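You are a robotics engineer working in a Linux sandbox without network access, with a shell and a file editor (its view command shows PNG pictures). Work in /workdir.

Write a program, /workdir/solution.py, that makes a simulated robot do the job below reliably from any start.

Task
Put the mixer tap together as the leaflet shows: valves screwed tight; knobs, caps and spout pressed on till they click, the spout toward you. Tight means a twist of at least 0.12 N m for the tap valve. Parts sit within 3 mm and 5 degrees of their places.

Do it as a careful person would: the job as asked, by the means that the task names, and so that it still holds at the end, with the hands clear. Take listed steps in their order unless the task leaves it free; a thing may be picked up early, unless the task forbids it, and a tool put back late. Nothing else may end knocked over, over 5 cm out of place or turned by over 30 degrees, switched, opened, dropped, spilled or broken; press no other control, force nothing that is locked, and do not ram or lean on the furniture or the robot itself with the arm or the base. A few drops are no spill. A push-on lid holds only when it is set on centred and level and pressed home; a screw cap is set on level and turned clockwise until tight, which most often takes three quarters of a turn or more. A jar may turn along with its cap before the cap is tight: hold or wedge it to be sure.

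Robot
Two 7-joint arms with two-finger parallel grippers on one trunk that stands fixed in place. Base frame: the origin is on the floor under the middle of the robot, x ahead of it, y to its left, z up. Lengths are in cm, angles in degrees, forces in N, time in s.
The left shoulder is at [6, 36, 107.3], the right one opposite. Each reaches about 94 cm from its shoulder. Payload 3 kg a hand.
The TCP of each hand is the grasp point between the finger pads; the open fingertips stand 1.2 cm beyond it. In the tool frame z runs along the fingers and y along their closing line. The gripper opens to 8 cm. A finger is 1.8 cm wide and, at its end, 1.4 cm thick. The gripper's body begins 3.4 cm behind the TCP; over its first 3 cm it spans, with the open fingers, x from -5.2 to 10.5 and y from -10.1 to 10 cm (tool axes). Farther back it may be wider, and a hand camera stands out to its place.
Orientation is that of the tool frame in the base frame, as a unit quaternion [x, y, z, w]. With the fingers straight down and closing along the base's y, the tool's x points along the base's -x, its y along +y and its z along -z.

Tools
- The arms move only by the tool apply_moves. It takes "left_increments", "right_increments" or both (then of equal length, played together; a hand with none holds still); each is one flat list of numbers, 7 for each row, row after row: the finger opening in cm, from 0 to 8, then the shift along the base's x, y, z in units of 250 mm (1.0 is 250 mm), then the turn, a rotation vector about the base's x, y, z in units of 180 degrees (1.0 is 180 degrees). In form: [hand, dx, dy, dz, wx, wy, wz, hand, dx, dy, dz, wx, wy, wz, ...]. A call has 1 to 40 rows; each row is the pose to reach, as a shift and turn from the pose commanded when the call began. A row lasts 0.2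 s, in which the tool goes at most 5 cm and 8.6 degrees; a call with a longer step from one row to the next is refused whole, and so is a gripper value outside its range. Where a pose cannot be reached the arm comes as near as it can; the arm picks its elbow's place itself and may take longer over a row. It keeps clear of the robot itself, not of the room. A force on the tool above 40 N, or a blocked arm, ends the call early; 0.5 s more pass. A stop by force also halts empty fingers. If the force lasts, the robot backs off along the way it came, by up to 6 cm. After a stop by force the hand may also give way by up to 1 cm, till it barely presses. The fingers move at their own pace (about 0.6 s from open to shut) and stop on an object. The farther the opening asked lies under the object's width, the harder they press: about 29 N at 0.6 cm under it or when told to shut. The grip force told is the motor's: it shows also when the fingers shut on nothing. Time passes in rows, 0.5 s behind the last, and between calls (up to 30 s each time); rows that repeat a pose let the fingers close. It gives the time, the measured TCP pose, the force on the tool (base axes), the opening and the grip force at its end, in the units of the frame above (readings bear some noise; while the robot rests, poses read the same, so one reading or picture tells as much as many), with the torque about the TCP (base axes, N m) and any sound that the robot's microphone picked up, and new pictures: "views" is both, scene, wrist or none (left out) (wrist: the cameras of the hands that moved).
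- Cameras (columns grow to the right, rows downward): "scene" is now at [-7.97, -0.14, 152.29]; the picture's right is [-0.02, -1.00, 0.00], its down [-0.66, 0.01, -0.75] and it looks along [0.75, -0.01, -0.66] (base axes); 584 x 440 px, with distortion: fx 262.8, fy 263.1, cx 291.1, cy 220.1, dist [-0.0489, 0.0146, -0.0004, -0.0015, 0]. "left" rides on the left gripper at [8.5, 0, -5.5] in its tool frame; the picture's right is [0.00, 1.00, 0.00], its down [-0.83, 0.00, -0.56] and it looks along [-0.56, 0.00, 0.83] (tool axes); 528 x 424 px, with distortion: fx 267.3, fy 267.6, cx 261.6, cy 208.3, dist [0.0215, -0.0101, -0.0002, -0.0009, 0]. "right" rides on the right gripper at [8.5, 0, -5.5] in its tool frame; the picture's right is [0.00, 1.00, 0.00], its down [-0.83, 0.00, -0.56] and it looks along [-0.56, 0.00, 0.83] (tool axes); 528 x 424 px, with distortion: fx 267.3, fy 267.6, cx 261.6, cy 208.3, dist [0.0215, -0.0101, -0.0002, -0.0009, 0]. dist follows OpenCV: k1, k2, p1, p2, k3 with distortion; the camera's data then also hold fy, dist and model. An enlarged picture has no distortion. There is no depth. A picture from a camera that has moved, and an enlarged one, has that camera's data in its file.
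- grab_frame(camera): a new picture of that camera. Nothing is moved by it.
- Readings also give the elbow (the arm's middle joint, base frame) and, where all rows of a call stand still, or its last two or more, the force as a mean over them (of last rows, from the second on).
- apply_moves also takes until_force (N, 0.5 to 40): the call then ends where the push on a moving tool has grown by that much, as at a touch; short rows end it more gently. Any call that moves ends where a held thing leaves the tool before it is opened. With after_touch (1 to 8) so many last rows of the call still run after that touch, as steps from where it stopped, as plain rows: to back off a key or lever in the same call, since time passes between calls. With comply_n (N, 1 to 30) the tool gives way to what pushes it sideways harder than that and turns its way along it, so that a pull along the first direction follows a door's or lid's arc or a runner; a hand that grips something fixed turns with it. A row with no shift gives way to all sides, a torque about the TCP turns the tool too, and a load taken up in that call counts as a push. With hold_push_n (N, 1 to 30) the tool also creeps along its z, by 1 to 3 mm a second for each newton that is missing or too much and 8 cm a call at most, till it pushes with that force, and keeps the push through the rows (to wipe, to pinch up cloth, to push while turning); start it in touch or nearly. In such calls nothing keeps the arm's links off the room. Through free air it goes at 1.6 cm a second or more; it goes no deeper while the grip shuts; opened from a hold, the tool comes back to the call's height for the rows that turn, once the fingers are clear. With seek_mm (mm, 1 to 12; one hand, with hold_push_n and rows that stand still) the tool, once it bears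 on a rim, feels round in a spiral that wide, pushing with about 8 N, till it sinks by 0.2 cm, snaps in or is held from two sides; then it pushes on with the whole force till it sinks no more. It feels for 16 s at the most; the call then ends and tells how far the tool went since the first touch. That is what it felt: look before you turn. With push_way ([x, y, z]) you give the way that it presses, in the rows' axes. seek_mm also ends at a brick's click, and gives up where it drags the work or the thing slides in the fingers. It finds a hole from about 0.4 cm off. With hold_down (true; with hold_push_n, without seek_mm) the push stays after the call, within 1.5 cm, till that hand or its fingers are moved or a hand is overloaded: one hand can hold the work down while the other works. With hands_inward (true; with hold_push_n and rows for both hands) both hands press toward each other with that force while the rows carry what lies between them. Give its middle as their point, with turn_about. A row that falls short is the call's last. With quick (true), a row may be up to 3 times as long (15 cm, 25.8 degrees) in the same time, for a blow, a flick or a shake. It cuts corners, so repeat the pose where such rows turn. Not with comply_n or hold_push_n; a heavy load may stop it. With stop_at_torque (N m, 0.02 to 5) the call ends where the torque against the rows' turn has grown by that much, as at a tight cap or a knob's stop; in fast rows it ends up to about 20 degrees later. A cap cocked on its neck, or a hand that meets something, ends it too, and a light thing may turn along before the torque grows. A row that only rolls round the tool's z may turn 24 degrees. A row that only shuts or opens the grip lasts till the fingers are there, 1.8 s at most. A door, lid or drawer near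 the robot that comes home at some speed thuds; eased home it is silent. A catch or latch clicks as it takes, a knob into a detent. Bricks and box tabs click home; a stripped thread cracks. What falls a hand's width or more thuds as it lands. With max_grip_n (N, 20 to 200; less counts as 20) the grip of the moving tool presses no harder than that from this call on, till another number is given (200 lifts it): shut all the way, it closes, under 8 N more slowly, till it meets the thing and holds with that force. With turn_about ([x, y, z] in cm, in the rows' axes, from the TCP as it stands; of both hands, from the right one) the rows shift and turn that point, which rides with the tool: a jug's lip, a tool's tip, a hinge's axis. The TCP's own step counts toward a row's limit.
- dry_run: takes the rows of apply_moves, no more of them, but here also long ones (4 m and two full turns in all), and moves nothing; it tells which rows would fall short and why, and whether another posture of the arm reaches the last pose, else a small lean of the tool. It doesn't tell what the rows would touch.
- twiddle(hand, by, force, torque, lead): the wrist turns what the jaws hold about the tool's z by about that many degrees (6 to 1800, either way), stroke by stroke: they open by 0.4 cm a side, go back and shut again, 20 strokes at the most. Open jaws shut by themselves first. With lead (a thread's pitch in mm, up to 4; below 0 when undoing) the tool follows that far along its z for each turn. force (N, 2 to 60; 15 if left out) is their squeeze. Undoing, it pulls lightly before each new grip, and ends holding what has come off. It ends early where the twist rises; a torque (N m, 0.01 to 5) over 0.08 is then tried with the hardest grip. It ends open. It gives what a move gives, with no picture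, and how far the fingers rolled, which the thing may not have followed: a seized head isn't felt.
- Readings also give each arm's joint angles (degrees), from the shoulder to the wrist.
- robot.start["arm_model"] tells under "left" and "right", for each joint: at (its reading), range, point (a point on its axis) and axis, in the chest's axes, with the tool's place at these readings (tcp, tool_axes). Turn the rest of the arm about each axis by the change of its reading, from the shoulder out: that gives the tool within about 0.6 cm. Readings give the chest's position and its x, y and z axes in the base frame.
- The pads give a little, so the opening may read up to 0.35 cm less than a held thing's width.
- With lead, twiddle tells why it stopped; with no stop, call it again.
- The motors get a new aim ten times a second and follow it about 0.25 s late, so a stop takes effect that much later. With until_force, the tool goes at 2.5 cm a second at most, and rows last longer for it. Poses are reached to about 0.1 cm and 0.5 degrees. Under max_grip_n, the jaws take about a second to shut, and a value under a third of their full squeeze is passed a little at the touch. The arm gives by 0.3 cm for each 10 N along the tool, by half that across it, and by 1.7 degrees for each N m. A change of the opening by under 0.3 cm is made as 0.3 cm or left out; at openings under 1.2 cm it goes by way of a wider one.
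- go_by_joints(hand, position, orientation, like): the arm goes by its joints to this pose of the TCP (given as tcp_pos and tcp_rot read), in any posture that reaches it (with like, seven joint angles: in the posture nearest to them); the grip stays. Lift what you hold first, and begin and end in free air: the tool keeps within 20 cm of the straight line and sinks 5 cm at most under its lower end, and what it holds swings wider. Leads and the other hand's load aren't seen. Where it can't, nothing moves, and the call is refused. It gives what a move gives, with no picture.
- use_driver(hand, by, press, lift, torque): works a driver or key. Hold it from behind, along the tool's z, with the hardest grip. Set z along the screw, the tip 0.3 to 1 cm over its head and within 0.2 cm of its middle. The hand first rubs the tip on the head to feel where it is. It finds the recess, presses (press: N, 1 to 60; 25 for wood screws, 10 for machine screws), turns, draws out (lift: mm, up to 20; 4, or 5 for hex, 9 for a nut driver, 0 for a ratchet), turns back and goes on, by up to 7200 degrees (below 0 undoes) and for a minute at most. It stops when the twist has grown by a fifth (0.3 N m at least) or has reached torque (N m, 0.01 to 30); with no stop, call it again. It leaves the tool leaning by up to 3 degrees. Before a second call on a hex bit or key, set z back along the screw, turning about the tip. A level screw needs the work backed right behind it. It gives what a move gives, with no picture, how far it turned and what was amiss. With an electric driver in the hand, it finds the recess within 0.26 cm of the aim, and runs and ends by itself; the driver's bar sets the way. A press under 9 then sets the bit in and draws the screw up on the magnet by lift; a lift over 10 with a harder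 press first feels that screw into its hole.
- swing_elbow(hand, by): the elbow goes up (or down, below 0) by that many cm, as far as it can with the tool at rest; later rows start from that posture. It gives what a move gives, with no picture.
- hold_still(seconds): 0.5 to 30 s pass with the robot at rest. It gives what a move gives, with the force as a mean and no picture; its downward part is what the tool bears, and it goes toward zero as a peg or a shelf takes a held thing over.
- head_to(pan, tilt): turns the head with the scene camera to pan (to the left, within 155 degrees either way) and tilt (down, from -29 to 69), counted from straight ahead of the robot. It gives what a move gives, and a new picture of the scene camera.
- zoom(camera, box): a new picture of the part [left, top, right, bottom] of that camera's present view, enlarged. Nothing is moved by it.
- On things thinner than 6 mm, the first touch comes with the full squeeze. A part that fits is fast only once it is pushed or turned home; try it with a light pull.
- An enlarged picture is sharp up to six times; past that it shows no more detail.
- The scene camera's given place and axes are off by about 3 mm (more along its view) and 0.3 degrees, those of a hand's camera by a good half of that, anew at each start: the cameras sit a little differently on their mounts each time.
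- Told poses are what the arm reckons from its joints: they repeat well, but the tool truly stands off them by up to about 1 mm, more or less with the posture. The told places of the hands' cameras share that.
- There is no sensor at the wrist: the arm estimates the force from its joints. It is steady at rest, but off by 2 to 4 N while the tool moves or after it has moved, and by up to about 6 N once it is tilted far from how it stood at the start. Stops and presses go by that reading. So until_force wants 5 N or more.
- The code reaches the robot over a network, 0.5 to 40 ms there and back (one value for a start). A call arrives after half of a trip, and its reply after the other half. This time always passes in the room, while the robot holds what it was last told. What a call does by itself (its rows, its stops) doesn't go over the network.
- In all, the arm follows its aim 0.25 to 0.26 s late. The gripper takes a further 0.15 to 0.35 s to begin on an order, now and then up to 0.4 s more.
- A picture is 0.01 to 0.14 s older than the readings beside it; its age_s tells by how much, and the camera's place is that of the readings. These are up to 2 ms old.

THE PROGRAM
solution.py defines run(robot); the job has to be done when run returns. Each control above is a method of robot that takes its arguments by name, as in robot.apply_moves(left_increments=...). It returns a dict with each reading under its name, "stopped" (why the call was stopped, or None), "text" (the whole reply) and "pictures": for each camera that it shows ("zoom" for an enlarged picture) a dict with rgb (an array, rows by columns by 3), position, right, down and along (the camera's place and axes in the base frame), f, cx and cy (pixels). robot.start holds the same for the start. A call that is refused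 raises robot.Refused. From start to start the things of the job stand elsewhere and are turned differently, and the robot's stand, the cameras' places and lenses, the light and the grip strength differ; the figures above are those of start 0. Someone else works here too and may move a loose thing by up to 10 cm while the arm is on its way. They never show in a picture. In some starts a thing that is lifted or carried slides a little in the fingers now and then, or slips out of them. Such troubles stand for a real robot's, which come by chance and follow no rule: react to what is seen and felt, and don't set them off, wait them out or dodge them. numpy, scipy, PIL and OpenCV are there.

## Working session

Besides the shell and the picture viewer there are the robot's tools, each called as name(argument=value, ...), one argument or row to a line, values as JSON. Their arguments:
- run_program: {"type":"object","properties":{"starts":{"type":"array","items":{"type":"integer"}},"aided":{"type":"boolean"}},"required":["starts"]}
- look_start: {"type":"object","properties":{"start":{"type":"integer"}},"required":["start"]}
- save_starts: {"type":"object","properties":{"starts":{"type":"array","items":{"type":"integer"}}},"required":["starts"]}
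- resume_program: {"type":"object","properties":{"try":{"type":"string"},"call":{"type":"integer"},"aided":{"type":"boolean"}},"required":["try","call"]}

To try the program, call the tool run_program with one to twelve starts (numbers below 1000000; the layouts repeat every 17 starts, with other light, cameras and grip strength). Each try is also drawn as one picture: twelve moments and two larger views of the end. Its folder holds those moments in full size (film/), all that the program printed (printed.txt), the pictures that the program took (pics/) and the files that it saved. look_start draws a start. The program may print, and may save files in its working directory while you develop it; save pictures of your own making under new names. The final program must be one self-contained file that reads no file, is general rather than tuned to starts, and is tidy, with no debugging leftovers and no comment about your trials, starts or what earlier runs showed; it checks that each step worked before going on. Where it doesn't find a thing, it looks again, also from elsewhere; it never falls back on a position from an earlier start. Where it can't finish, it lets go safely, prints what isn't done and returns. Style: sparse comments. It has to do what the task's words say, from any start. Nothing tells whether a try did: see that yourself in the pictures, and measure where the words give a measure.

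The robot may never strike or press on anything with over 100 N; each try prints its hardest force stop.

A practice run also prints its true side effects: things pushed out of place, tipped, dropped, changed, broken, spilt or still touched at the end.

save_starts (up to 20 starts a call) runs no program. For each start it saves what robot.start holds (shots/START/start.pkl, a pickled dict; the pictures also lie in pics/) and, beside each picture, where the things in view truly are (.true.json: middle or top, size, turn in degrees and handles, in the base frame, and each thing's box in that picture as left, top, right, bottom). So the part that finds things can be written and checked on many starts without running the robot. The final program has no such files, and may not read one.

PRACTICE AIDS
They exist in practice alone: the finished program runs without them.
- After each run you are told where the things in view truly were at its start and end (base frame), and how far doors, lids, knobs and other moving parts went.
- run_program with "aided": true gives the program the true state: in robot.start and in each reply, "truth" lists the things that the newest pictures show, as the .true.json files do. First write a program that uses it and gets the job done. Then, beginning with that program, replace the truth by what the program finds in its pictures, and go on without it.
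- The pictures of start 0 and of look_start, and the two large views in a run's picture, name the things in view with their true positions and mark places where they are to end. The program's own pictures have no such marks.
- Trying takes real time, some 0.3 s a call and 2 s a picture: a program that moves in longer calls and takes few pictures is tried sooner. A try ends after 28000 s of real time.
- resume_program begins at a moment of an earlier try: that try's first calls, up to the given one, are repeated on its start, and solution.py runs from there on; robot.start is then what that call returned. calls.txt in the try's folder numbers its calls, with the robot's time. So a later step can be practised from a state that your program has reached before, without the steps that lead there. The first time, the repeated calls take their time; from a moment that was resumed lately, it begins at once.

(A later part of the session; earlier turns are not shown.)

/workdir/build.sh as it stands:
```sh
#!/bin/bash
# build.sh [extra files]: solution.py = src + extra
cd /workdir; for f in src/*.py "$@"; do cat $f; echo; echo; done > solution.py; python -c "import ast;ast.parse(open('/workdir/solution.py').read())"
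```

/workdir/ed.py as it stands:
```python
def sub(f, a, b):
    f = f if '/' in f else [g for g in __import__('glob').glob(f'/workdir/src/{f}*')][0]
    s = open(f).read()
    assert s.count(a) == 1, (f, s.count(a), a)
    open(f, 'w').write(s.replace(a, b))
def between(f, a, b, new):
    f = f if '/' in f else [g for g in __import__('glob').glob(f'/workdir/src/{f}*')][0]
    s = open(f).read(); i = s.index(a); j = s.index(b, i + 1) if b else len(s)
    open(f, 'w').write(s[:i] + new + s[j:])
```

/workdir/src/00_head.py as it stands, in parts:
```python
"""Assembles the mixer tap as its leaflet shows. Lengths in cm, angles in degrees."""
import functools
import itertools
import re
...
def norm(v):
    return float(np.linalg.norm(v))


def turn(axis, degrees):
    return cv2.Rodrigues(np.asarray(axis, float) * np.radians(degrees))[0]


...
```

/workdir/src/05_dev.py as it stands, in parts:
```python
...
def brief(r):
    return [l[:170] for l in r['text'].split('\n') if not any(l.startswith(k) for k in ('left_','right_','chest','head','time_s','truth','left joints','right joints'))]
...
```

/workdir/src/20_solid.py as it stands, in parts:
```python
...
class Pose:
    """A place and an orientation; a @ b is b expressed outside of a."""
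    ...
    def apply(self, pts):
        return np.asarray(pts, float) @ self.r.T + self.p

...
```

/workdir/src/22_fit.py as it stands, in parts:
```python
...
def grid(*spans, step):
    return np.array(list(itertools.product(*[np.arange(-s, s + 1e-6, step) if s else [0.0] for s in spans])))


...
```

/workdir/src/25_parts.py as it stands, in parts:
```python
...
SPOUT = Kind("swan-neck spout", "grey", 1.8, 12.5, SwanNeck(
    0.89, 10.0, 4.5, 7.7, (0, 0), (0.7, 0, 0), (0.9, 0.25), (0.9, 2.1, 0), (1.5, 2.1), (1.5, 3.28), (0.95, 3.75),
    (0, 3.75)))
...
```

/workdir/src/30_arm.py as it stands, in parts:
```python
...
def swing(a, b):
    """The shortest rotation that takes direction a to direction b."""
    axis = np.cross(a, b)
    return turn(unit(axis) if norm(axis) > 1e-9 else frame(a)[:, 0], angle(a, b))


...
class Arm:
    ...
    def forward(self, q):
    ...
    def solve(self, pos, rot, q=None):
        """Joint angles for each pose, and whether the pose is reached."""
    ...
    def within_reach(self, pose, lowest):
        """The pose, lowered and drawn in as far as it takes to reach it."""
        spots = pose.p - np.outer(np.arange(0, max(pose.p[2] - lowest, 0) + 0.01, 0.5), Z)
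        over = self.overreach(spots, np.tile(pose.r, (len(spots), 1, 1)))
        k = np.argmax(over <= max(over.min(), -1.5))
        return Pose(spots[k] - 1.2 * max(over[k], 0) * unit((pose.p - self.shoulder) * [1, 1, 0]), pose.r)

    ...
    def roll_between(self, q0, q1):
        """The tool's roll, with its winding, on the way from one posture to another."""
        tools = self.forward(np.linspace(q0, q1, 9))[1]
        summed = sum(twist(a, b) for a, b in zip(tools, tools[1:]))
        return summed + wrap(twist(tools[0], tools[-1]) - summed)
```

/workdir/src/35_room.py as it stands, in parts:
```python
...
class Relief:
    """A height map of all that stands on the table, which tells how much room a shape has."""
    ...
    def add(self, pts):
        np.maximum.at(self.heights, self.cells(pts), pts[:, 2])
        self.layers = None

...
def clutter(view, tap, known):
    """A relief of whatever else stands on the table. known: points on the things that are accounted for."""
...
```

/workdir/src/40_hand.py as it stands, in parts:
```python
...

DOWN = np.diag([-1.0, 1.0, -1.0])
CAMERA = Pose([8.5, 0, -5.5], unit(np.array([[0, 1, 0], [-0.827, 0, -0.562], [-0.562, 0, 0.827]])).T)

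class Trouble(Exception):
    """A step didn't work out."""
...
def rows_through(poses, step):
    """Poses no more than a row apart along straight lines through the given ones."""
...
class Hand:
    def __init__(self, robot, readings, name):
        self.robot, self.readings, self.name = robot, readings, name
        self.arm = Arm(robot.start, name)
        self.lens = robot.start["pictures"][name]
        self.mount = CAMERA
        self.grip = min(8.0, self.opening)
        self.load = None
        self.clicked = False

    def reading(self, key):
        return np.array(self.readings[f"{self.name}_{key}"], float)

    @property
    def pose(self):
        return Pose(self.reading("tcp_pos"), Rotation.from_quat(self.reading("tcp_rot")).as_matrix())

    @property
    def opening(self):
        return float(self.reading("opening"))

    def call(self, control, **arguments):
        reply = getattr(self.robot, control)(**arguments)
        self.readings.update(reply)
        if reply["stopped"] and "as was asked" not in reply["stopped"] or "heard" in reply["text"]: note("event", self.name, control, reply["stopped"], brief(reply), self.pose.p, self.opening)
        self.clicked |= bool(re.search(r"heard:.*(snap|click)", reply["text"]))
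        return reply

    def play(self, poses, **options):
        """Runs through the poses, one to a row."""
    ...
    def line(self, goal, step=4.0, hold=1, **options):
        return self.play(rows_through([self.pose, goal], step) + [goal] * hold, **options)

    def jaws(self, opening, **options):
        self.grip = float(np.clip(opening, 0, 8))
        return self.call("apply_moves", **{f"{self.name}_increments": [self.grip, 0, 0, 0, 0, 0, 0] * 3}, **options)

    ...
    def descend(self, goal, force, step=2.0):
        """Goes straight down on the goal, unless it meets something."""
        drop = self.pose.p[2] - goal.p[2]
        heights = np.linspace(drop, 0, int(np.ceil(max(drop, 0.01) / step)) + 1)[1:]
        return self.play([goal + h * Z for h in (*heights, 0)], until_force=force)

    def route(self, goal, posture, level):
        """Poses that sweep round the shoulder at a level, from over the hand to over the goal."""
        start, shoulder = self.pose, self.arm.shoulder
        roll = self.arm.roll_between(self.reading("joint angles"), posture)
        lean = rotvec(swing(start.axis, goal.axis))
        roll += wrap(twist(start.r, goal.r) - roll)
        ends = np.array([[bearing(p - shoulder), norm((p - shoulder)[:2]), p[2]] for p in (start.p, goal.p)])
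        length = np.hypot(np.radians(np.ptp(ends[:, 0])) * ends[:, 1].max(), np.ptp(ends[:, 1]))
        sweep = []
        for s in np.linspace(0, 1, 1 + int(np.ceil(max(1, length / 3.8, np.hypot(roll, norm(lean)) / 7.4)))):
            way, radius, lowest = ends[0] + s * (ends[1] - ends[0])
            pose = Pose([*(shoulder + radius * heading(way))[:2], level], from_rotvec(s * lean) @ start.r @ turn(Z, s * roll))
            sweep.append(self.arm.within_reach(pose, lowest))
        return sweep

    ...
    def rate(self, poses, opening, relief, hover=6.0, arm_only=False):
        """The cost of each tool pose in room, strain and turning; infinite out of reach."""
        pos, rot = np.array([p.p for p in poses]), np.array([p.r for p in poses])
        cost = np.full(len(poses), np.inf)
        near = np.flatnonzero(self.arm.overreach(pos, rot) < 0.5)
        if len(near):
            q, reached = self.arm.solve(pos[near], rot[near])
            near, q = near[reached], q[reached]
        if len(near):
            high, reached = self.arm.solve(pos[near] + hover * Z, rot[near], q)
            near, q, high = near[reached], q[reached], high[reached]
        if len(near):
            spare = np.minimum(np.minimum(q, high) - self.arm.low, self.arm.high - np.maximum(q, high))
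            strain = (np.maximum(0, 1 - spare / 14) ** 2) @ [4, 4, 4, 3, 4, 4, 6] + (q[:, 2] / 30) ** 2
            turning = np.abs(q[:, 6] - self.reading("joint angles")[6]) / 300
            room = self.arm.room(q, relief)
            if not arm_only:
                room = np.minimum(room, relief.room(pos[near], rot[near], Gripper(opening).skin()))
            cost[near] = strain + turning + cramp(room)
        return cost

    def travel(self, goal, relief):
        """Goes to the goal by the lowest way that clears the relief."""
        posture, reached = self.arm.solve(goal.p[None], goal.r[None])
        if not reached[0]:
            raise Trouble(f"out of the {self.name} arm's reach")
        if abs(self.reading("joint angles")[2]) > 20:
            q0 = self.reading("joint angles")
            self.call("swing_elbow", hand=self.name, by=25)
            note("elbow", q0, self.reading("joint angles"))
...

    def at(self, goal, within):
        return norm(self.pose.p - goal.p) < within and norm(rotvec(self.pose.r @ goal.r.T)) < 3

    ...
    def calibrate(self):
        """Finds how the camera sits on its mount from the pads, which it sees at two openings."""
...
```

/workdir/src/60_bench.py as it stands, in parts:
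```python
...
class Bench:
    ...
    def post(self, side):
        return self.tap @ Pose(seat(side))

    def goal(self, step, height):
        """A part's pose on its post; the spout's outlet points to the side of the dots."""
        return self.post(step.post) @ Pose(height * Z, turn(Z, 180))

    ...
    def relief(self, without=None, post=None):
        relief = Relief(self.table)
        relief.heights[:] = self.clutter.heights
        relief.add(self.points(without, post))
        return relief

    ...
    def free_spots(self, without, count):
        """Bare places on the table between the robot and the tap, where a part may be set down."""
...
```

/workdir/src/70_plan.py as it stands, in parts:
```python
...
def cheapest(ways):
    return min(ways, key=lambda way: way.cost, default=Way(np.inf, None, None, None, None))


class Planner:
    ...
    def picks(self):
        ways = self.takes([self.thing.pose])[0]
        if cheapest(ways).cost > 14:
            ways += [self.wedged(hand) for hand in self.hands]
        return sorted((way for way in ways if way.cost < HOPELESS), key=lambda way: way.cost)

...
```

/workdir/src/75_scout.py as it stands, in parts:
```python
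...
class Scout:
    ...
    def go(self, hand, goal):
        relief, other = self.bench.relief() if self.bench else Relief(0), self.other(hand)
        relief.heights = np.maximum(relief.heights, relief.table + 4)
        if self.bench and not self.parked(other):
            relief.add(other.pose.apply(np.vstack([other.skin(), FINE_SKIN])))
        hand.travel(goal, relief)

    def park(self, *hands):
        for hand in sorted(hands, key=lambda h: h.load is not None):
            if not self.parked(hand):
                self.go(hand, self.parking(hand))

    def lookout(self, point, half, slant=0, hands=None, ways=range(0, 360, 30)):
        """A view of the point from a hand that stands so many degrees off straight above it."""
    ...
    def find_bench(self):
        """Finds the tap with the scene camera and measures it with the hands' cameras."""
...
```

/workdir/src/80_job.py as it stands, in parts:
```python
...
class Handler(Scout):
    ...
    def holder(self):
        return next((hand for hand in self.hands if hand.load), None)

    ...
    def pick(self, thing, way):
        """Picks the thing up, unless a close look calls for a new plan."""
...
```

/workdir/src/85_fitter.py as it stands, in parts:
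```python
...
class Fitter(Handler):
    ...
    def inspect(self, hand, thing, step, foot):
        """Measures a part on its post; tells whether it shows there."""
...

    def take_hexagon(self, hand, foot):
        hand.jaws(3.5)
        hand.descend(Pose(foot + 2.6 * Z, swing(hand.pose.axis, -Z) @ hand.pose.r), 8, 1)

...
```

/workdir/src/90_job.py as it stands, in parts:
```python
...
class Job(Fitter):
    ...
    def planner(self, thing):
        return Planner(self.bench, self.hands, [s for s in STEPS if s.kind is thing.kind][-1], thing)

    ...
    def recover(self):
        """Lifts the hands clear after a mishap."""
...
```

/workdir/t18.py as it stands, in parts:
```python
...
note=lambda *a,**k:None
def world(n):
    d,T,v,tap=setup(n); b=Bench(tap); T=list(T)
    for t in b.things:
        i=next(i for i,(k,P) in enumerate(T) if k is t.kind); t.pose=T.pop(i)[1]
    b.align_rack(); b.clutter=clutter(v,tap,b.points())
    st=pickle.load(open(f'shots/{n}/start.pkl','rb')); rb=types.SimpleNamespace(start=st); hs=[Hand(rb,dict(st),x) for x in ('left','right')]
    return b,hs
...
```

```bash
cd /workdir && sed -n 160,176p runs/028_start23/notes.txt | cut -c1-250; sed -n 60,108p runs/028_start22/notes.txt | cut -c1-200; sed -n 126,137p runs/028_start19/notes.txt | cut -c1-200
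```

```text
160 slid [-0.008 -0.183 -0.121]
161 offer 0.44 [-0.033  0.037 -0.048] [-0.004  0.001  0.001]
162 took 0.72 [ 3.3  2.6 -0.8] [ 1.1  0.9 -2.8]
163 elbow [ -56.7   55.8   50.3  115.3   47.7   61.9 -140.3] [ -21.2   40.    11.3  112.8   73.2   84.9 -151.3]
164 onward fit 0.023
165 elbow [  24.    44.7   20.5   92.2   21.8   27.5 -161.4] [  24.    44.7   20.5   92.2   21.8   27.5 -161.4]
166 held tap valve 0.72 [-0.022  0.     4.302] 0.668 [ 0.014 -0.007  4.307] [ 0.005  0.001 -1.   ] 0.675 [ 0.006 -0.009  4.318] [ 0.004  0.001 -1.   ] TRUE d[ 0.06 -0.08 -0.03] tilt 0 x [1.    0.004 0.   ]
167 mark 0.405 [-0.047  0.066 -0.   ]
168 in [] [0.046 0.013 0.201] -0.1 [-2.9  0.1  5.8] TRUE d[-0.   -0.01 -0.16] tilt 0
169 twiddle ['fingers rolled: 900.0', 'strokes: 6'] [ 0.17  -0.01   1.887] 4.52
170 twiddle ['fingers rolled: 346.0', 'strokes: 9'] [0.06  0.07  2.097] 4.52
171 event right twiddle the arm has no room for the strokes ['fingers rolled: 2.0', 'strokes: 5', 'stopped: the arm has no room for the strokes'] [76.   -2.57 83.5 ] 2.26
172 twiddle ['fingers rolled: 2.0', 'strokes: 5', 'stopped: the arm has no room for the strokes'] [0.05  0.03  2.087] 2.26
173 after tap valve 0.561 [ 0.05   0.016 -0.29 ] [-0.005 -0.008  1.   ] TRUE d[ 0.01  0.   -0.07] tilt 0
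174 seated True True False
175 TROUBLE the tap valve doesn't sit right
176 plan tap valve 1.784 ('right', 0.0, False) q=[7, -81] mb=562 t=827 real=893 cpu=159
60 after spout collar 0.518 [-0.035 -0.053 -4.239] [0.002 0.002 1.   ] TRUE d[ 0.   -0.01 -0.07] tilt 0
61 seated True True True
62 plan washer jumper 0.415 ('left', 0.0, False) q=[-6, -28] mb=562 t=264 real=380 cpu=112
63 sight washer jumper 0.704 [61.964 -7.842 74.031] [ 0.006 -0.    -0.016] [-0.  0.  1.] TRUE d[-0.06 -0.06 -0.08] tilt 0
64 down [ 0.056 -0.028 -0.011] 2.0 [-1.7  1.9  0.8]
65 grip 0.53 0.6 29.6
66 onward fit 0.209
67 event left apply_moves stopped in row 8 (left hand): the held thing left the tool; the commanded pose is now the measured one ['heard: thud', 'stopped in row 8 (left hand): the held thing left the 
68 travel ['heard: thud', 'stopped in row 8 (left hand): the held thing left the tool; the commanded pose is now the measured one'] [-5.567 -9.895  2.055] [ 32.5  43.2  -6.8  82.    6.1  55.  -12.8]
69 TROUBLE the left hand didn't get there
70 hunt [71.024  1.98  74.056] ['washer jumper']
71 found washer jumper 0.342 [66.824 -3.47  75.043] [-0.067 -0.967 -0.247]
72 wedged left 8.464 [243.359  24.99    0.993   0.088   1.      0.642] 3.391
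73 wedged right 8.251 [ 2.119  3.263 -0.212 -0.022 -0.361  0.996] 4.023
74 plan washer jumper 3.632 ('left', 11.999999999999988, False) q=[-2, -28] mb=562 t=290 real=431 cpu=133
75 sight washer jumper 0.657 [ 64.226 -22.418  74.043] [-0.361 -0.262 -0.012] [-0.  0.  1.] TRUE d[-0.03  0.02 -0.09] tilt 0
76 down [ 0.058  0.055 -0.043] 1.0 [-2.   2.4  3. ]
77 grip 0.0 0.6 23.0
78 TROUBLE the jaws didn't close on the washer jumper
79 wedged left 8.316 [ 5.898  4.066 -0.218 -0.006  0.175  0.86 ] 4.046
80 wedged right 8.251 [ 2.119  3.263 -0.212 -0.022 -0.361  0.996] 4.023
81 plan washer jumper 2.402 ('left', 11.999999999999988, False) q=[0, -28] mb=562 t=322 real=474 cpu=151
82 sight washer jumper 0.004 [ 63.854 -23.485  74.043] [-0.372 -1.067 -0.   ] [-0.  0.  1.] TRUE d[-5.25 -6.31 -0.09] tilt 0
83 TROUBLE the washer jumper is no longer where it was
84 hunt [ 65.043 -22.024  74.056] ['washer jumper']
85 found washer jumper 0.628 [ 58.601 -29.827  74.054] [0. 0. 1.]
86 wedged left 8.567 [228.173  20.909   0.017   0.192   0.522   0.575] 3.802
87 wedged right 8.251 [ 2.119  3.263 -0.212 -0.022 -0.361  0.996] 4.023
88 plan washer jumper 3.703 ('right', 19.999999999999993, False) q=[9, -28] mb=562 t=349 real=505 cpu=169
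89 elbow [ -1.9 -34.4 -28.3 142.1 -16.6  69.5  15.1] [ -8.5 -32.7 -22.7 142.3 -12.9  68.5  11.9]
90 sight washer jumper 0.732 [ 58.616 -29.811  74.043] [ 0.015  0.017 -0.011] [-0. -0.  1.] TRUE d[-0.02  0.01 -0.09] tilt 0
91 down [-0.032  0.021 -0.034] 3.0 [0.3 0.3 0.2]
92 grip 0.51 0.6 29.9
93 onward fit 0.23
94 held washer jumper 0.51 [1.142 0.    2.742] 0.551 [ 1.093 -0.016  2.741] [-0.338  0.003 -0.941] 0.573 [ 1.096 -0.018  2.723] [-0.325  0.005 -0.946] TRUE d[-0.08  0.   -0.07] tilt 0 x [-0.818 -0.464
95 mark 0.623 [ 0.054 -0.015 -0.001]
96 in [] [-0.004  0.005 -1.035] -1.0 [ 1.  -0.2  1.3] TRUE d[-0.07  0.02 -0.07] tilt 0
97 after washer jumper 0.522 [ 0.046  0.048 -1.266] [-0.01  -0.008  1.   ] TRUE d[-0.1  -0.01 -0.04] tilt 0
98 seated True True True
99 wedged left 8.315 [ 3.739  7.305  0.049  0.016 -1.     0.13 ] 4.024
100 wedged right 8.273 [ 2.119  3.263 -0.212 -0.022 -0.361  0.996] 4.023
101 plan washer jumper 420.827 ('right', 104.81727245037537, True) q=[-15, 5] mb=562 t=403 real=555 cpu=184
102 sight washer jumper 0.378 [66.89  -3.506 75.041] [ 0.066 -0.037 -0.002] [-0.072 -0.966 -0.247] TRUE d[ 0.01  0.01 -0.08] tilt 105
103 neighbour valve shroud 0.631 [-0.342 -0.168  0.001] TRUE d[-0.01 -0.01 -0.05] tilt 0
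104 down [-0.035  0.019 -0.097] 1.0 [0.4 1.  0.7]
105 grip 2.86 3.208 30.0
106 onward set down 408.515
107 TROUBLE there is no way on with the washer jumper
108 onward set down 408.515
126 held tap valve 0.72 [-0.087  0.     4.285] 0.588 [-0.066  0.007  4.293] [ 0.01  0.   -1.  ] 0.632 [-0.091  0.006  4.361] [-0.003 -0.    -1.   ] TRUE d[-0.01 -0.01 -0.12] tilt 0 x [-0.498  0.867  0
127 mark 0.297 [-0.018 -0.048 -0.002]
128 in ["stopped in row 7 (left hand): the force on the tool changed by as much as was asked; the commanded pose now lies on the row's line, as far along as the tool got"] [0.016 0.065 0.155] -0.1 [ 0
129 event left twiddle the twist at the wrist rose to the torque asked for ['fingers rolled: 420.0', 'strokes: 5', 'stopped: the twist at the wrist rose to the torque asked for'] [76.01 17.54 83.86] 3
130 twiddle ['fingers rolled: 420.0', 'strokes: 5', 'stopped: the twist at the wrist rose to the torque asked for'] [-0.001  0.009  2.409] 3.87
131 after tap valve 0.626 [ 0.039  0.056 -0.074] [-0.003 -0.006  1.   ] TRUE d[-0.04  0.03 -0.03] tilt 0
132 seated True False True
133 event left twiddle it has come off its thread and is still held ['fingers rolled: -571.0', 'strokes: 5', 'stopped: it has come off its thread and is still held'] [76.   17.61 84.71] 2.17
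134 undo ['fingers rolled: -571.0', 'strokes: 5', 'stopped: it has come off its thread and is still held'] [-0.011  0.079  3.259] 2.17
135 after tap valve 0.546 [-0.009  0.064  0.095] [-0.001  0.006  1.   ] TRUE d[-0.   -0.01 -0.1 ] tilt 0
136 TROUBLE the tap valve doesn't sit right
137 plan tap valve 0.747 ('left', 0.0, False) q=[-24, -17] mb=555 t=575 real=704 cpu=171
```

```bash
cd /workdir && cp -r src /workdir/tmp/src_028 && cat > tmp/e1.py <<'EOF'
import sys; sys.path.insert(0,'/workdir')
from ed import *
between('40','    def travel(self, goal, relief):','    def at(self, goal, within):','''    def plot(self, goal, relief):
        """The lowest sweep to the goal that clears the relief, and the postures along it."""
        posture, reached = self.arm.solve(goal.p[None], goal.r[None])
        if not reached[0]:
            raise Trouble(f"out of the {self.name} arm's reach")
        skin, best = self.skin(), (0,)
        for lift in (0, 2, 4, 7, 10, 14, 19, 25):
            sweep = self.route(goal, posture[0], max(goal.p[2], self.pose.p[2]) + lift)
            pos, rot = np.array([s.p for s in sweep]), np.array([s.r for s in sweep])
            halfway = (pos[1:] + pos[:-1]) / 2
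            room = relief.room(np.vstack([pos[1:-1], halfway]), np.vstack([rot[1:-1], rot[1:]]), skin).min()
            if room > best[0]:
                q = self.arm.solve(pos, rot, np.linspace(self.joints, posture[0], len(pos)))[0]
                room = min(room, self.arm.room(q[1:-1], relief).min()) if len(sweep) > 3 else room
                best = max(best, (room, sweep, q), key=lambda b: b[0])
            if best[0] >= (1.5 if len(sweep) > 2 else 0.5):
                break
        if best[0] <= 0:
            raise Trouble(f"no free way for the {self.name} hand")
        return best[1:]

    def follow(self, sweep, goal):
        rows = rows_through([self.pose, self.pose, *sweep, goal, goal], 4.2)
        reply = self.play(rows)
        if reply["stopped"] or not self.at(goal, 1):
            note("travel", brief(reply), self.pose.p - goal.p, self.joints)
            if not (self.load and reply["stopped"]):
                last = np.argmin([norm(row.p - self.pose.p) + norm(row.r - self.pose.r) * 20 for row in rows])
                self.play(rows_through([self.pose, *rows[last::-1]], 4.2))
            self.cramped = not reply["stopped"]
            raise Trouble(f"the {self.name} hand didn't get there")

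    def fly(self, goal, relief):
        """Goes by the joints, high over everything, to above the goal. This also puts the elbow back up."""
        ends = [self.arm.within_reach(Pose([*p.p[:2], max(p.p[2], HIGH)], p.r), HIGH - 3) for p in (self.pose, goal)]
        if not self.at(ends[0], 3):
            self.play(rows_through([self.pose, *self.plot(ends[0], relief)[0], ends[0]], 4.2))
        posture, reached = self.arm.solve(ends[1].p[None], ends[1].r[None])
        q = np.linspace(self.joints, posture[0], 30)
        pos, rot = self.arm.forward(q)[:2]
        room = min(relief.room(pos, rot, self.skin()).min(), self.arm.room(q, relief).min())
        note("fly", self.name, reached[0], room, self.joints.round(), posture[0].round())
        if reached[0] and room >= 2:
            if abs(self.opening - self.grip) > 0.5 and not self.load:
                self.jaws(self.grip)
            with contextlib.suppress(self.robot.Refused):
                self.call("go_by_joints", hand=self.name, position=ends[1].p.tolist(),
                          orientation=Rotation.from_matrix(ends[1].r).as_quat().tolist(), like=posture[0].tolist())
                self.cramped = False
                note("flown", self.joints.round())

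    def travel(self, goal, relief):
        """Goes to the goal. A sweep with the upper arm upright would twist the shoulder, so it goes by the joints."""
        sweep, q = self.plot(goal, relief)
        twisted = abs(self.joints[2] - self.arm.solve(self.pose.p[None], self.pose.r[None])[0][0, 2])
        singular = np.abs(q[:, 1]).min() < 10 < np.ptp(q[:, 0] + q[:, 2])
        if self.cramped or twisted > (50 if self.load else 20) or singular and not self.load:
            self.fly(goal, relief)
            sweep, q = self.plot(goal, relief)
        if not self.at(goal, 0.3) or abs(self.opening - self.grip) > 0.2 and not self.load:
            self.follow(sweep, goal)

''')
sub('40','''    @property
    def opening(self):''','''    @property
    def joints(self):
        return self.reading("joint angles")

    @property
    def opening(self):''')
sub('40','self.arm.roll_between(self.reading("joint angles"), posture)','self.arm.roll_between(self.joints, posture)')
sub('40','np.abs(q[:, 6] - self.reading("joint angles")[6])','np.abs(q[:, 6] - self.joints[6])')
sub('40','        self.clicked = False\n\n','        self.clicked = self.cramped = False\n\n')
sub('40','DOWN = np.diag([-1.0, 1.0, -1.0])\n','DOWN, HIGH = np.diag([-1.0, 1.0, -1.0]), 110.0\n')
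sub('00','import functools\n','import contextlib\nimport functools\n')
between('85','    def take_hexagon(self','','''    def twiddle(self, hand, foot, by, **options):
        """Takes the valve by its hexagon, with the wrist in the middle of its range, and turns it."""
        hand.jaws(3.5)
        hand.line(Pose([*foot[:2], max(hand.pose.p[2], foot[2] + 3.4)], swing(hand.pose.axis, -Z) @ hand.pose.r))
        wanted = (hand.arm.low[6] + hand.arm.high[6]) / 2 + 30 * np.sign(by)
        roll = (wanted - hand.joints[6]) * (hand.arm.forward(hand.joints[None])[3][0, 6] @ hand.pose.axis)
        hand.play([hand.pose @ Pose(0 * Z, turn(Z, a)) for a in np.linspace(0, roll, 2 + int(abs(roll) / 15))])
        hand.descend(Pose(foot + 2.65 * Z, hand.pose.r), 8, 1)
        q0 = hand.joints
        reply = hand.call("twiddle", hand=hand.name, by=by, lead=1.5 * float(np.sign(by)), **options)
        hand.grip = min(hand.opening, 8.0)
        note("twiddle", brief(reply), hand.pose.p - foot, hand.opening, q0.round(), hand.joints.round())
        return reply["text"]

    def screw(self, hand, foot):
        """Tells whether the valve came tight."""
        return any("rose to the torque" in self.twiddle(hand, foot, 1400, force=15, torque=0.2) for _ in range(2))

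    def unscrew(self, hand, thing, foot):
        self.twiddle(hand, foot, -1300, force=25)
        hand.jaws(3.5)
        hand.line(hand.pose + 7 * Z, step=2.5)
        self.inspect(hand, thing, thing.step, foot)
''')
EOF
python tmp/e1.py && ./build.sh && cat > tmp/c1.py <<'EOF'
import sys; sys.path.insert(0,'/workdir')
from t18 import *
for n in range(17):
    b,hs=world(n); sp=b.things[-1].pose.apply(SPOUT.skin); sp=sp[sp[:,2]>86.3]
    cl=np.argwhere(b.clutter.heights>86.3)[:,::-1]*Relief.CELL+Relief.ORIGIN
    print(n,[ (round(np.linalg.norm((sp-b.post(s).p)[:,:2],axis=1).min(),1), round(np.linalg.norm(cl-b.post(s).p[:2],axis=1).min(),1)) for s in (1,-1)], b.clutter.heights.max(), b.tap.p[:2].round())
EOF
python tmp/c1.py 2>&1 | sed 's/np.float64//g'
```

```text
0 [((37.9), (22.2)), ((23.5), (24.2))] 102.0 [76.  5.]
1 [((40.6), (20.6)), ((26.8), (22.6))] 102.0 [65. 20.]
2 [((36.7), (22.3)), ((21.6), (23.6))] 102.0 [76. 10.]
3 [((38.6), (22.4)), ((25.5), (22.9))] 102.0 [65. -6.]
4 [((41.2), (20.4)), ((27.5), (19.3))] 102.0 [76.  5.]
5 [((34.3), (23.1)), ((20.3), (23.7))] 102.0 [76.  5.]
6 [((38.9), (20.0)), ((24.5), (19.8))] 102.0 [76.  5.]
7 [((36.7), (23.5)), ((21.8), (20.8))] 102.0 [76.  5.]
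8 [((35.9), (23.3)), ((20.7), (21.9))] 102.0 [76. -5.]
9 [((40.1), (23.8)), ((25.7), (20.3))] 102.0 [76. -5.]
10 [((39.2), (22.0)), ((26.6), (20.1))] 102.0 [64. 21.]
11 [((33.4), (18.5)), ((18.4), (18.3))] 102.0 [76.  5.]
12 [((36.8), (20.0)), ((22.3), (20.6))] 102.0 [76. 15.]
13 [((38.7), (20.7)), ((25.0), (20.1))] 102.0 [64. 20.]
14 [((37.2), (20.7)), ((22.4), (20.4))] 102.0 [64. 20.]
15 [((38.8), (22.5)), ((25.8), (20.4))] 102.0 [71. 14.]
16 [((36.9), (19.5)), ((23.1), (19.6))] 102.0 [76. 10.]
```

```bash
cd /workdir && python - <<'EOF'
from ed import *
sub('40','''        if not self.at(goal, 0.3) or abs(self.opening - self.grip) > 0.2 and not self.load:
            self.follow(sweep, goal)
''','''        self.follow(sweep, goal)
''')
EOF
cat > x7.py <<'EOF'
import pickle
def truth_of(job, kind, near):
    T = [t for t in job.robot.grab_frame(camera="scene")['truth'] if t['name'] == kind.name]
    return min(T, key=lambda t: norm(np.array(t['centre']) - near)) if T else None
def run(robot):
    job = Job(robot); rng = np.random.default_rng(int(abs(robot.start['left_tcp_pos'][1]) * 100))
    for hand in job.hands:
        hand.calibrate(); hand.grip = 8.0
    job.park(*job.hands); job.find_bench(); b = job.bench; out = []
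    for thing in [b.things[i] for i in (0, 1, 2, 9, 10, 11, 12, 13, 14, 15)]:
        try:
            for _ in range(3):
                if job.holder(): break
                way = cheapest(job.planner(thing).picks())
                if way.hand is None or way.cost > 20: break
                job.pick(thing, way)
            hand = job.holder()
            if not hand: continue
            spots = b.free_spots(thing, 6); h = 20 if thing.kind is SPOUT else 11
            tools = [Pose(s + h * Z, turn(Z, a) @ turn(Y, t) @ DOWN) for s in spots for a in range(-90, 91, 30) for t in (rng.uniform(30, 85),)]
            cost = hand.rate(tools, 8, b.relief(), 0) + rng.uniform(0, 1, len(tools))
            job.go(hand, tools[cost.argmin()]); p0 = (hand.pose @ thing.held).apply(thing.kind.middle)
            hand.jaws(hand.opening + 1.5); hand.jaws(hand.grip); hand.load = thing.held = thing.pose = None
            job.park(hand)
            t = truth_of(job, thing.kind, p0)
            note("dropped", thing.kind.name, p0, t)
            if t is None: continue
            c = np.array(t['centre'], float); views = []
            b.clutter.add(c + grid(2.2, 2.2, 2, step=0.25))
            for slant, ways in ((0, range(0, 360, 30)), (30, range(0, 360, 30))):
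                v = job.lookout(c, 11 if thing.kind is SPOUT else 4, slant, ways=ways)
                if v:
                    views.append(dict(rgb=v.rgb.astype(np.uint8), position=v.pos, right=v.axes[0], down=v.axes[1], along=v.axes[2], f=v.f, cx=v.c[0], cy=v.c[1]))
                    note("view", thing.kind.name, pics=[(v,)])
            out.append((thing.kind.name, t, views, b.table))
            pickle.dump(out, open('drops.pkl', 'wb'))
        except (Trouble, robot.Refused) as e:
            note("TROUBLE", e); job.recover()
EOF
./build.sh x7.py; sed -n 1,154p src/10_view.py
```

```text
# ---------------------------------------------------------------- pictures

# Colours as the shift of log(red / green) and log(blue / green) from the table's wood.
PAINTS = {"wood": (0, 0), "grey": (-0.19, 0.26), "red": (0.6, 0.16), "blue": (-0.42, 0.72),
          "green": (-0.52, -0.14), "brass": (0.06, -0.4)}


class View:
    """An undistorted picture with its camera and cached edge and colour maps."""

    def __init__(self, pic):
        self.rgb = np.asarray(pic["rgb"], np.float32)
        self.pos = np.array(pic["position"], float)
        self.axes = np.array([pic["right"], pic["down"], pic["along"]], float)
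        self.f = float(pic["f"])
        self.c = np.array([pic["cx"], pic["cy"]], float) - 0.5
        self.size = np.array(self.rgb.shape[1::-1])
        self.screens = []
        self.cache = {}

    def blocked(self, pts):
        """Which points lie behind one of the screens: (pose, shape) of things in the way."""
        hidden = np.zeros(len(pts), bool)
        for pose, shape in self.screens:
            hidden |= shape.hides(pose.local(pts), pose.local(self.pos))
        return hidden

    def project(self, pts):
        v = (pts - self.pos) @ self.axes.T
        return self.f * v[..., :2] / np.maximum(v[..., 2:], 1e-3) + self.c

    def on_level(self, px, z):
        d = (np.asarray(px, float) - self.c) / self.f @ self.axes[:2] + self.axes[2]
        return self.pos + d * ((z - self.pos[2]) / np.minimum(d[..., 2:], -1e-3))

    def scale(self, point):
        return self.f / max((point - self.pos) @ self.axes[2], 1e-3)

    def inside(self, px, margin=2):
        return np.all((px > margin) & (px < self.size - 1 - margin), axis=-1)

    def log(self, blur):
        key = ("log", blur)
        if key not in self.cache:
            self.cache[key] = np.log(cv2.GaussianBlur(self.rgb, (0, 0), blur) + 14)
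        return self.cache[key]

    def field(self, blur):
        """Edge direction as a doubled angle, with a strength that saturates at one."""
        key = ("field", blur)
        if key not in self.cache:
            img = self.log(blur)
            mean = img.mean(2, keepdims=True)
            img = mean + 2 * (img - mean)
            gx = cv2.Sobel(img, cv2.CV_32F, 1, 0, scale=blur / 8)
            gy = cv2.Sobel(img, cv2.CV_32F, 0, 1, scale=blur / 8)
            xx, yy, xy = (gx * gx).sum(2), (gy * gy).sum(2), (gx * gy).sum(2)
            total = xx + yy + 1e-9
            ridge = np.sqrt(total)
            peak = cv2.dilate(ridge, np.ones((2 * int(round(1.5 * blur)) + 1,) * 2, np.uint8))
            gain = (ridge / peak) ** 2 / (total + 0.04 ** 2)
            self.cache[key] = np.dstack([(xx - yy) * gain, 2 * xy * gain])
        return self.cache[key]

    def paint(self, colour):
        """A mask of the pixels that have this colour."""
        if colour not in self.cache:
            img = self.log(1.0)
            tint, light = img[..., ::2] - img[..., 1:2], img.mean(2)
            woody = (np.abs(tint - [0.22, -0.31]) < [0.15, 0.17]).all(2)
            known = woody.mean() > 0.1
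            tint -= np.median(tint[woody], axis=0) if known else np.float32([0.22, -0.29])
            light = light - (np.median(light[woody]) if known else 4.8)
            nearest = np.argmin([((tint - np.float32(p)) ** 2).sum(2) for p in PAINTS.values()], axis=0)
            nearest[self.rgb.max(2) == 0] = len(PAINTS)
            masks = {name: nearest == i for i, name in enumerate(PAINTS)}
            around = cv2.morphologyEx(light, cv2.MORPH_CLOSE, np.ones((41, 41), np.uint8))
            masks["black"] = (nearest <= 1) & (light < around - 0.35) & (light < -0.25)
            masks["white"] = masks["grey"] & ~masks["black"]
            self.cache.update({name: mask.astype(np.float32) for name, mask in masks.items()})
        return self.cache[colour]

    def painted(self, colour, pts):
        """The share of the points that show this colour."""
        return sample(self.paint(colour), self.project(pts)).mean(-1)

    def normals(self, pts, tangents):
        d = self.project(pts + 0.01 * tangents) - self.project(pts)
        return unit(np.stack([-d[..., 1], d[..., 0]], -1))

    def support(self, pts, tangents, blur, shifts=np.zeros((1, 3))):
        """How well the picture shows an edge at each model point, from -1 to 1, for each shift."""
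        n = self.normals(pts, tangents)
        e = sample(self.field(max(1, round(2 * blur) / 2)), self.project(pts + shifts[:, None]))
        return e[..., 0] * (n[..., 0] ** 2 - n[..., 1] ** 2) + e[..., 1] * 2 * n[..., 0] * n[..., 1]

    def snap(self, pts, tangents, reach):
        """The nearest strong edge across each model point: pixel, normal, weight."""
        px, n = self.project(pts), self.normals(pts, tangents)
        t = np.arange(-reach - 1, reach + 1.01, 0.5)
        along = np.stack([-n[:, 1], n[:, 0]], -1)
        line = px[:, None] + t[:, None] * n[:, None]
        img = self.cache.setdefault("root", np.sqrt(cv2.GaussianBlur(self.rgb, (0, 0), 0.8) + 14))
        prof = sum(sample(img, line + k * along[:, None]) for k in (-1.5, 0, 1.5)) / 3
        g = np.linalg.norm(prof[:, 2:] - prof[:, :-2], axis=2)
        t = t[1:-1]
        peak = (g[:, 1:-1] >= g[:, 2:]) & (g[:, 1:-1] > g[:, :-2])
        k = np.argmax(g[:, 1:-1] * peak * np.exp(-(t[1:-1] / reach) ** 2), axis=1) + 1
        i = np.arange(len(px))
        a, b, c = g[i, k - 1], g[i, k], g[i, k + 1]
        offset = t[k] + 0.25 * np.clip((a - c) / np.minimum(a - 2 * b + c, -1e-9), -1, 1)
        weight = b ** 2 / (b ** 2 + 0.3 ** 2) * peak[i, k - 1] * self.inside(px, reach + 2)
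        return px + offset[:, None] * n, n, weight


def panorama(tiles):
    """One picture from enlarged parts of the same view."""
    f = max(t["f"] for t in tiles)
    corners = np.array([(np.array([[0, 0], t["rgb"].shape[1::-1]]) - [t["cx"], t["cy"]]) * f / t["f"] for t in tiles])
    origin = np.floor(corners[:, 0].min(0))
    size = tuple(int(c) for c in corners[:, 1].max(0) - origin)
    rgb = np.zeros(size[::-1] + (3,), np.uint8)
    for tile, corner in zip(tiles, corners):
        k = f / tile["f"]
        warp = np.column_stack([k * np.eye(2), corner[0] - origin + (k - 1) / 2])
        cv2.warpAffine(np.ascontiguousarray(tile["rgb"], np.uint8), warp, size, rgb, borderMode=cv2.BORDER_TRANSPARENT)
    return View(dict(tiles[0], rgb=rgb, f=f, cx=-origin[0], cy=-origin[1]))


def sample(img, px):
    flat = np.asarray(px, np.float32).reshape(-1, 2)
    count = len(flat)
    flat = np.concatenate([flat, np.zeros((1000 - count % 1000, 2), np.float32)]).reshape(-1, 1000, 2)
    out = cv2.remap(img, flat, None, cv2.INTER_LINEAR, borderMode=cv2.BORDER_CONSTANT)
    return out.reshape((-1,) + img.shape[2:])[:count].reshape(px.shape[:-1] + img.shape[2:])


def polish(items, x, slack, reach):
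    """One robust least-squares step toward the edges. items: (view, x -> points and tangents)."""
    found = [view.snap(*model(x), reach) for view, model in items]
    weight = np.concatenate([f[2] for f in found])
    stiffness = np.maximum(np.asarray(slack, float), 1e-4) ** -2

    def misses(y):
        return np.concatenate([((view.project(model(y)[0]) - px) * n).sum(1)
                               for (view, model), (px, n, _) in zip(items, found)])

    r = misses(x)
    jac = np.stack([(misses(x + 1e-3 * e) - r) / 1e-3 for e in np.eye(len(x))], 1)
    step = np.zeros(len(x))
    for _ in range(5):
        w = 0.1 * weight / (1 + ((r + jac @ step) / (0.35 * reach)) ** 2)
        step = -np.linalg.solve(jac.T @ (jac * w[:, None]) + np.diag(stiffness), jac.T @ (w * r) + x * stiffness)
    return x + step
```

run_program(
  starts=[0,1,3,8],
  aided=true,
)

```text
start 0: the program ran to its end; ended at 505 s after 258 calls; force stops 0; side effects: mixer cap red on the floor; mixer shroud blue on the floor; picture: runs/030_start0/film.png
truly, at the start (base frame, cm): valve seal middle [70.4, -23.0, 76.4], turned 173.0 degrees; valve seal middle [75.4, -23.7, 76.4], turned 173.0 degrees; spout ring middle [80.3, -24.3, 76.4], turned 173.0 degrees; spout collar middle [64.7, 3.5, 74.6], turned 126.0 degrees; flow insert middle [58.4, -8.1, 74.8], turned 17.0 degrees; washer jumper middle [63.8, 12.3, 75.4], turned 37.0 degrees; valve shroud middle [85.7, 23.3, 76.1], turned 55.0 degrees; washer jumper middle [81.6, -10.1, 75.4], turned 25.0 degrees; valve shroud middle [86.2, 4.7, 76.1], turned 147.0 degrees; tap valve middle [64.1, -5.1, 75.1], turned 39.0 degrees; tap knob middle [72.8, 27.3, 75.5], turned 81.0 degrees; red index cap middle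 [90.0, 29.7, 74.8], turned 1.0 degrees; tap valve middle [69.9, -4.3, 75.1], turned -83.0 degrees; tap knob middle [64.4, 23.3, 75.5], turned -144.0 degrees; blue index cap middle [69.7, -11.2, 74.8], turned -70.0 degrees; swan-neck spout middle [89.6, -25.5, 83.1], turned 83.0 degrees
truly, at the end (base frame, cm): spout collar middle [57.7, 38.0, 74.6], turned 82.0 degrees; flow insert middle [59.4, 9.5, 74.8], turned 126.0 degrees; washer jumper middle [65.4, -26.7, 74.6], turned 37.0 degrees; valve shroud middle [67.1, 34.9, 76.1], turned 32.0 degrees; washer jumper middle [81.6, -10.1, 75.4], turned 25.0 degrees; valve shroud middle [42.7, 96.2, 2.1], turned 157.0 degrees; tap valve middle [64.1, -5.1, 75.1], turned 40.0 degrees; tap knob middle [63.9, 7.7, 76.2], turned 2.0 degrees; red index cap middle [51.1, 0.2, 0.8], turned 161.0 degrees; tap valve middle [69.9, -4.3, 75.1], turned -83.0 degrees; tap knob middle [64.7, 22.0, 75.6], turned 25.0 degrees; blue index cap middle [60.9, -13.9, 74.8], turned 155.0 degrees; swan-neck spout middle [63.5, 8.0, 75.2], turned 125.0 degrees; parts board middle [78.1, -24.0, 75.7], turned -97.0 degrees; drip dish middle [70.5, 47.5, 74.7], turned 180.0 degrees; leaflet middle [106.9, 8.7, 87.3], turned -83.0 degrees

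start 1: the program ran to its end; ended at 456 s after 233 calls; force stops 0; side effects: mixer rose on the floor; mixer shroud blue on the floor; mixer spout on the floor; picture: runs/030_start1/film.png
truly, at the start (base frame, cm): valve seal middle [42.0, 0.1, 76.4], turned 130.0 degrees; valve seal middle [45.2, -3.8, 76.4], turned 130.0 degrees; spout ring middle [48.4, -7.6, 76.4], turned 130.0 degrees; spout collar middle [75.6, 37.1, 74.6], turned 81.0 degrees; flow insert middle [59.5, 28.4, 74.8], turned -46.0 degrees; washer jumper middle [48.4, 20.5, 75.4], turned 71.0 degrees; valve shroud middle [81.1, 21.7, 76.1], turned 27.0 degrees; washer jumper middle [45.9, 13.3, 75.4], turned 34.0 degrees; valve shroud middle [62.9, 4.8, 76.1], turned -102.0 degrees; tap valve middle [72.3, 13.2, 75.1], turned 175.0 degrees; tap knob middle [84.4, 30.6, 75.5], turned -158.0 degrees; red index cap middle [81.2, 43.6, 74.8], turned 61.0 degrees; tap valve middle [57.8, 34.7, 75.1], turned 139.0 degrees; tap knob middle [76.2, 51.5, 75.5], turned -109.0 degrees; blue index cap middle [36.2, 7.2, 74.8], turned 101.0 degrees; swan-neck spout middle [54.4, -14.7, 83.1], turned 40.0 degrees
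truly, at the end (base frame, cm): valve seal middle [41.9, 0.1, 76.4], turned 130.0 degrees; valve seal middle [45.1, -3.7, 76.4], turned 130.0 degrees; spout ring middle [48.4, -7.5, 76.4], turned 130.0 degrees; spout collar middle [87.5, 1.6, 0.6], turned 75.0 degrees; flow insert middle [53.3, 5.2, 74.8], turned -98.0 degrees; washer jumper middle [35.8, 15.1, 74.6], turned 24.0 degrees; valve shroud middle [45.2, 20.5, 76.1], turned -69.0 degrees; washer jumper middle [54.3, 10.6, 74.6], turned -2.0 degrees; valve shroud middle [-37.4, 40.0, 2.1], turned -180.0 degrees; tap valve middle [72.3, 13.2, 75.1], turned 175.0 degrees; tap knob middle [37.8, 18.4, 76.2], turned -58.0 degrees; red index cap middle [44.1, 12.0, 74.8], turned 62.0 degrees; tap valve middle [57.8, 34.7, 75.1], turned 139.0 degrees; tap knob middle [34.5, 11.7, 75.5], turned 174.0 degrees; blue index cap middle [35.0, 5.3, 74.8], turned 108.0 degrees; swan-neck spout middle [54.5, -3.0, 1.2], turned -51.0 degrees

start 3: the program ran to its end; ended at 522 s after 256 calls; force stops 0; side effects: none; picture: runs/030_start3/film.png
truly, at the start (base frame, cm): valve seal middle [34.4, -7.0, 76.4], turned 98.0 degrees; valve seal middle [35.1, -11.9, 76.4], turned 98.0 degrees; spout ring middle [35.9, -16.9, 76.4], turned 98.0 degrees; spout collar middle [54.4, 4.4, 74.6], turned -101.0 degrees; flow insert middle [44.0, -3.6, 74.8], turned -95.0 degrees; washer jumper middle [46.7, 9.0, 75.4], turned -101.0 degrees; valve shroud middle [70.6, -17.7, 76.1], turned 30.0 degrees; washer jumper middle [55.0, -14.8, 75.4], turned -48.0 degrees; valve shroud middle [55.9, -21.7, 76.1], turned -100.0 degrees; tap valve middle [63.5, -20.3, 75.1], turned -103.0 degrees; tap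 knob middle [90.7, -16.9, 75.5], turned -125.0 degrees; red index cap middle [84.1, -1.3, 74.8], turned -137.0 degrees; tap valve middle [46.3, -19.0, 75.1], turned -23.0 degrees; tap knob middle [80.5, 9.9, 75.5], turned 57.0 degrees; blue index cap middle [48.1, -12.9, 74.8], turned -59.0 degrees; swan-neck spout middle [37.2, -26.1, 83.1], turned 8.0 degrees
truly, at the end (base frame, cm): valve seal middle [34.4, -6.9, 76.4], turned 98.0 degrees; valve seal middle [35.1, -11.9, 76.4], turned 98.0 degrees; spout ring middle [35.8, -16.8, 76.4], turned 98.0 degrees; spout collar middle [55.6, 2.5, 74.6], turned -27.0 degrees; flow insert middle [42.9, 8.3, 74.9], turned -82.0 degrees; washer jumper middle [39.9, -6.4, 74.6], turned -129.0 degrees; valve shroud middle [49.1, 13.2, 76.1], turned 30.0 degrees; washer jumper middle [55.0, -14.8, 75.4], turned -48.0 degrees; valve shroud middle [35.0, 8.2, 76.1], turned -100.0 degrees; tap valve middle [63.5, -20.3, 75.1], turned -103.0 degrees; tap knob middle [38.2, -1.4, 75.5], turned 137.0 degrees; red index cap middle [68.0, 11.2, 74.8], turned -60.0 degrees; tap valve middle [46.3, -19.0, 75.1], turned -23.0 degrees; tap knob middle [80.0, 2.6, 75.5], turned 132.0 degrees; blue index cap middle [47.8, 1.3, 74.7], turned -31.0 degrees; swan-neck spout middle [65.8, -1.0, 78.6], turned 100.0 degrees

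start 8: the program ran to its end; ended at 508 s after 260 calls; force stops 0; side effects: mixer rose on the floor; mixer knob red on the floor; picture: runs/030_start8/film.png
truly, at the start (base frame, cm): valve seal middle [61.1, -34.2, 76.4], turned 179.0 degrees; valve seal middle [66.1, -34.3, 76.4], turned 179.0 degrees; spout ring middle [71.1, -34.3, 76.4], turned 179.0 degrees; spout collar middle [58.3, -11.6, 74.6], turned 160.0 degrees; flow insert middle [74.6, 21.2, 74.8], turned -151.0 degrees; washer jumper middle [81.6, 13.5, 75.4], turned -175.0 degrees; valve shroud middle [88.2, 8.6, 76.1], turned 31.0 degrees; washer jumper middle [68.5, -11.8, 75.4], turned 102.0 degrees; valve shroud middle [65.9, -4.9, 76.1], turned -112.0 degrees; tap valve middle [67.3, 24.8, 75.1], turned 115.0 degrees; tap knob middle [89.0, 23.5, 75.5], turned 6.0 degrees; red index cap middle [58.6, 28.6, 74.8], turned -81.0 degrees; tap valve middle [61.0, -24.9, 75.1], turned -54.0 degrees; tap knob middle [72.2, 15.4, 75.5], turned -106.0 degrees; blue index cap middle [89.3, -10.0, 74.8], turned -38.0 degrees; swan-neck spout middle [80.4, -34.5, 83.1], turned 89.0 degrees
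truly, at the end (base frame, cm): valve seal middle [61.1, -34.2, 76.4], turned 179.0 degrees; spout collar middle [-100.5, -129.0, 0.6], turned -108.0 degrees; flow insert middle [65.9, 20.0, 74.8], turned -136.0 degrees; washer jumper middle [81.6, 13.5, 75.4], turned -175.0 degrees; valve shroud middle [77.5, 21.3, 76.1], turned -179.0 degrees; washer jumper middle [56.0, 4.0, 74.6], turned 87.0 degrees; valve shroud middle [64.2, 7.7, 76.1], turned -137.0 degrees; tap valve middle [67.3, 24.8, 75.1], turned 115.0 degrees; tap knob middle [116.7, -206.0, 1.5], turned 87.0 degrees; red index cap middle [60.4, -16.7, 74.7], turned -12.0 degrees; tap valve middle [61.0, -24.9, 75.1], turned -54.0 degrees; tap knob middle [64.7, 1.0, 75.5], turned -154.0 degrees; blue index cap middle [62.6, -30.1, 76.1], turned -71.0 degrees; swan-neck spout middle [55.4, -1.9, 70.4], turned 85.0 degrees; parts board middle [68.9, -34.3, 75.7], turned -91.0 degrees; battery middle [61.0, 64.2, 76.5], turned 180.0 degrees
```

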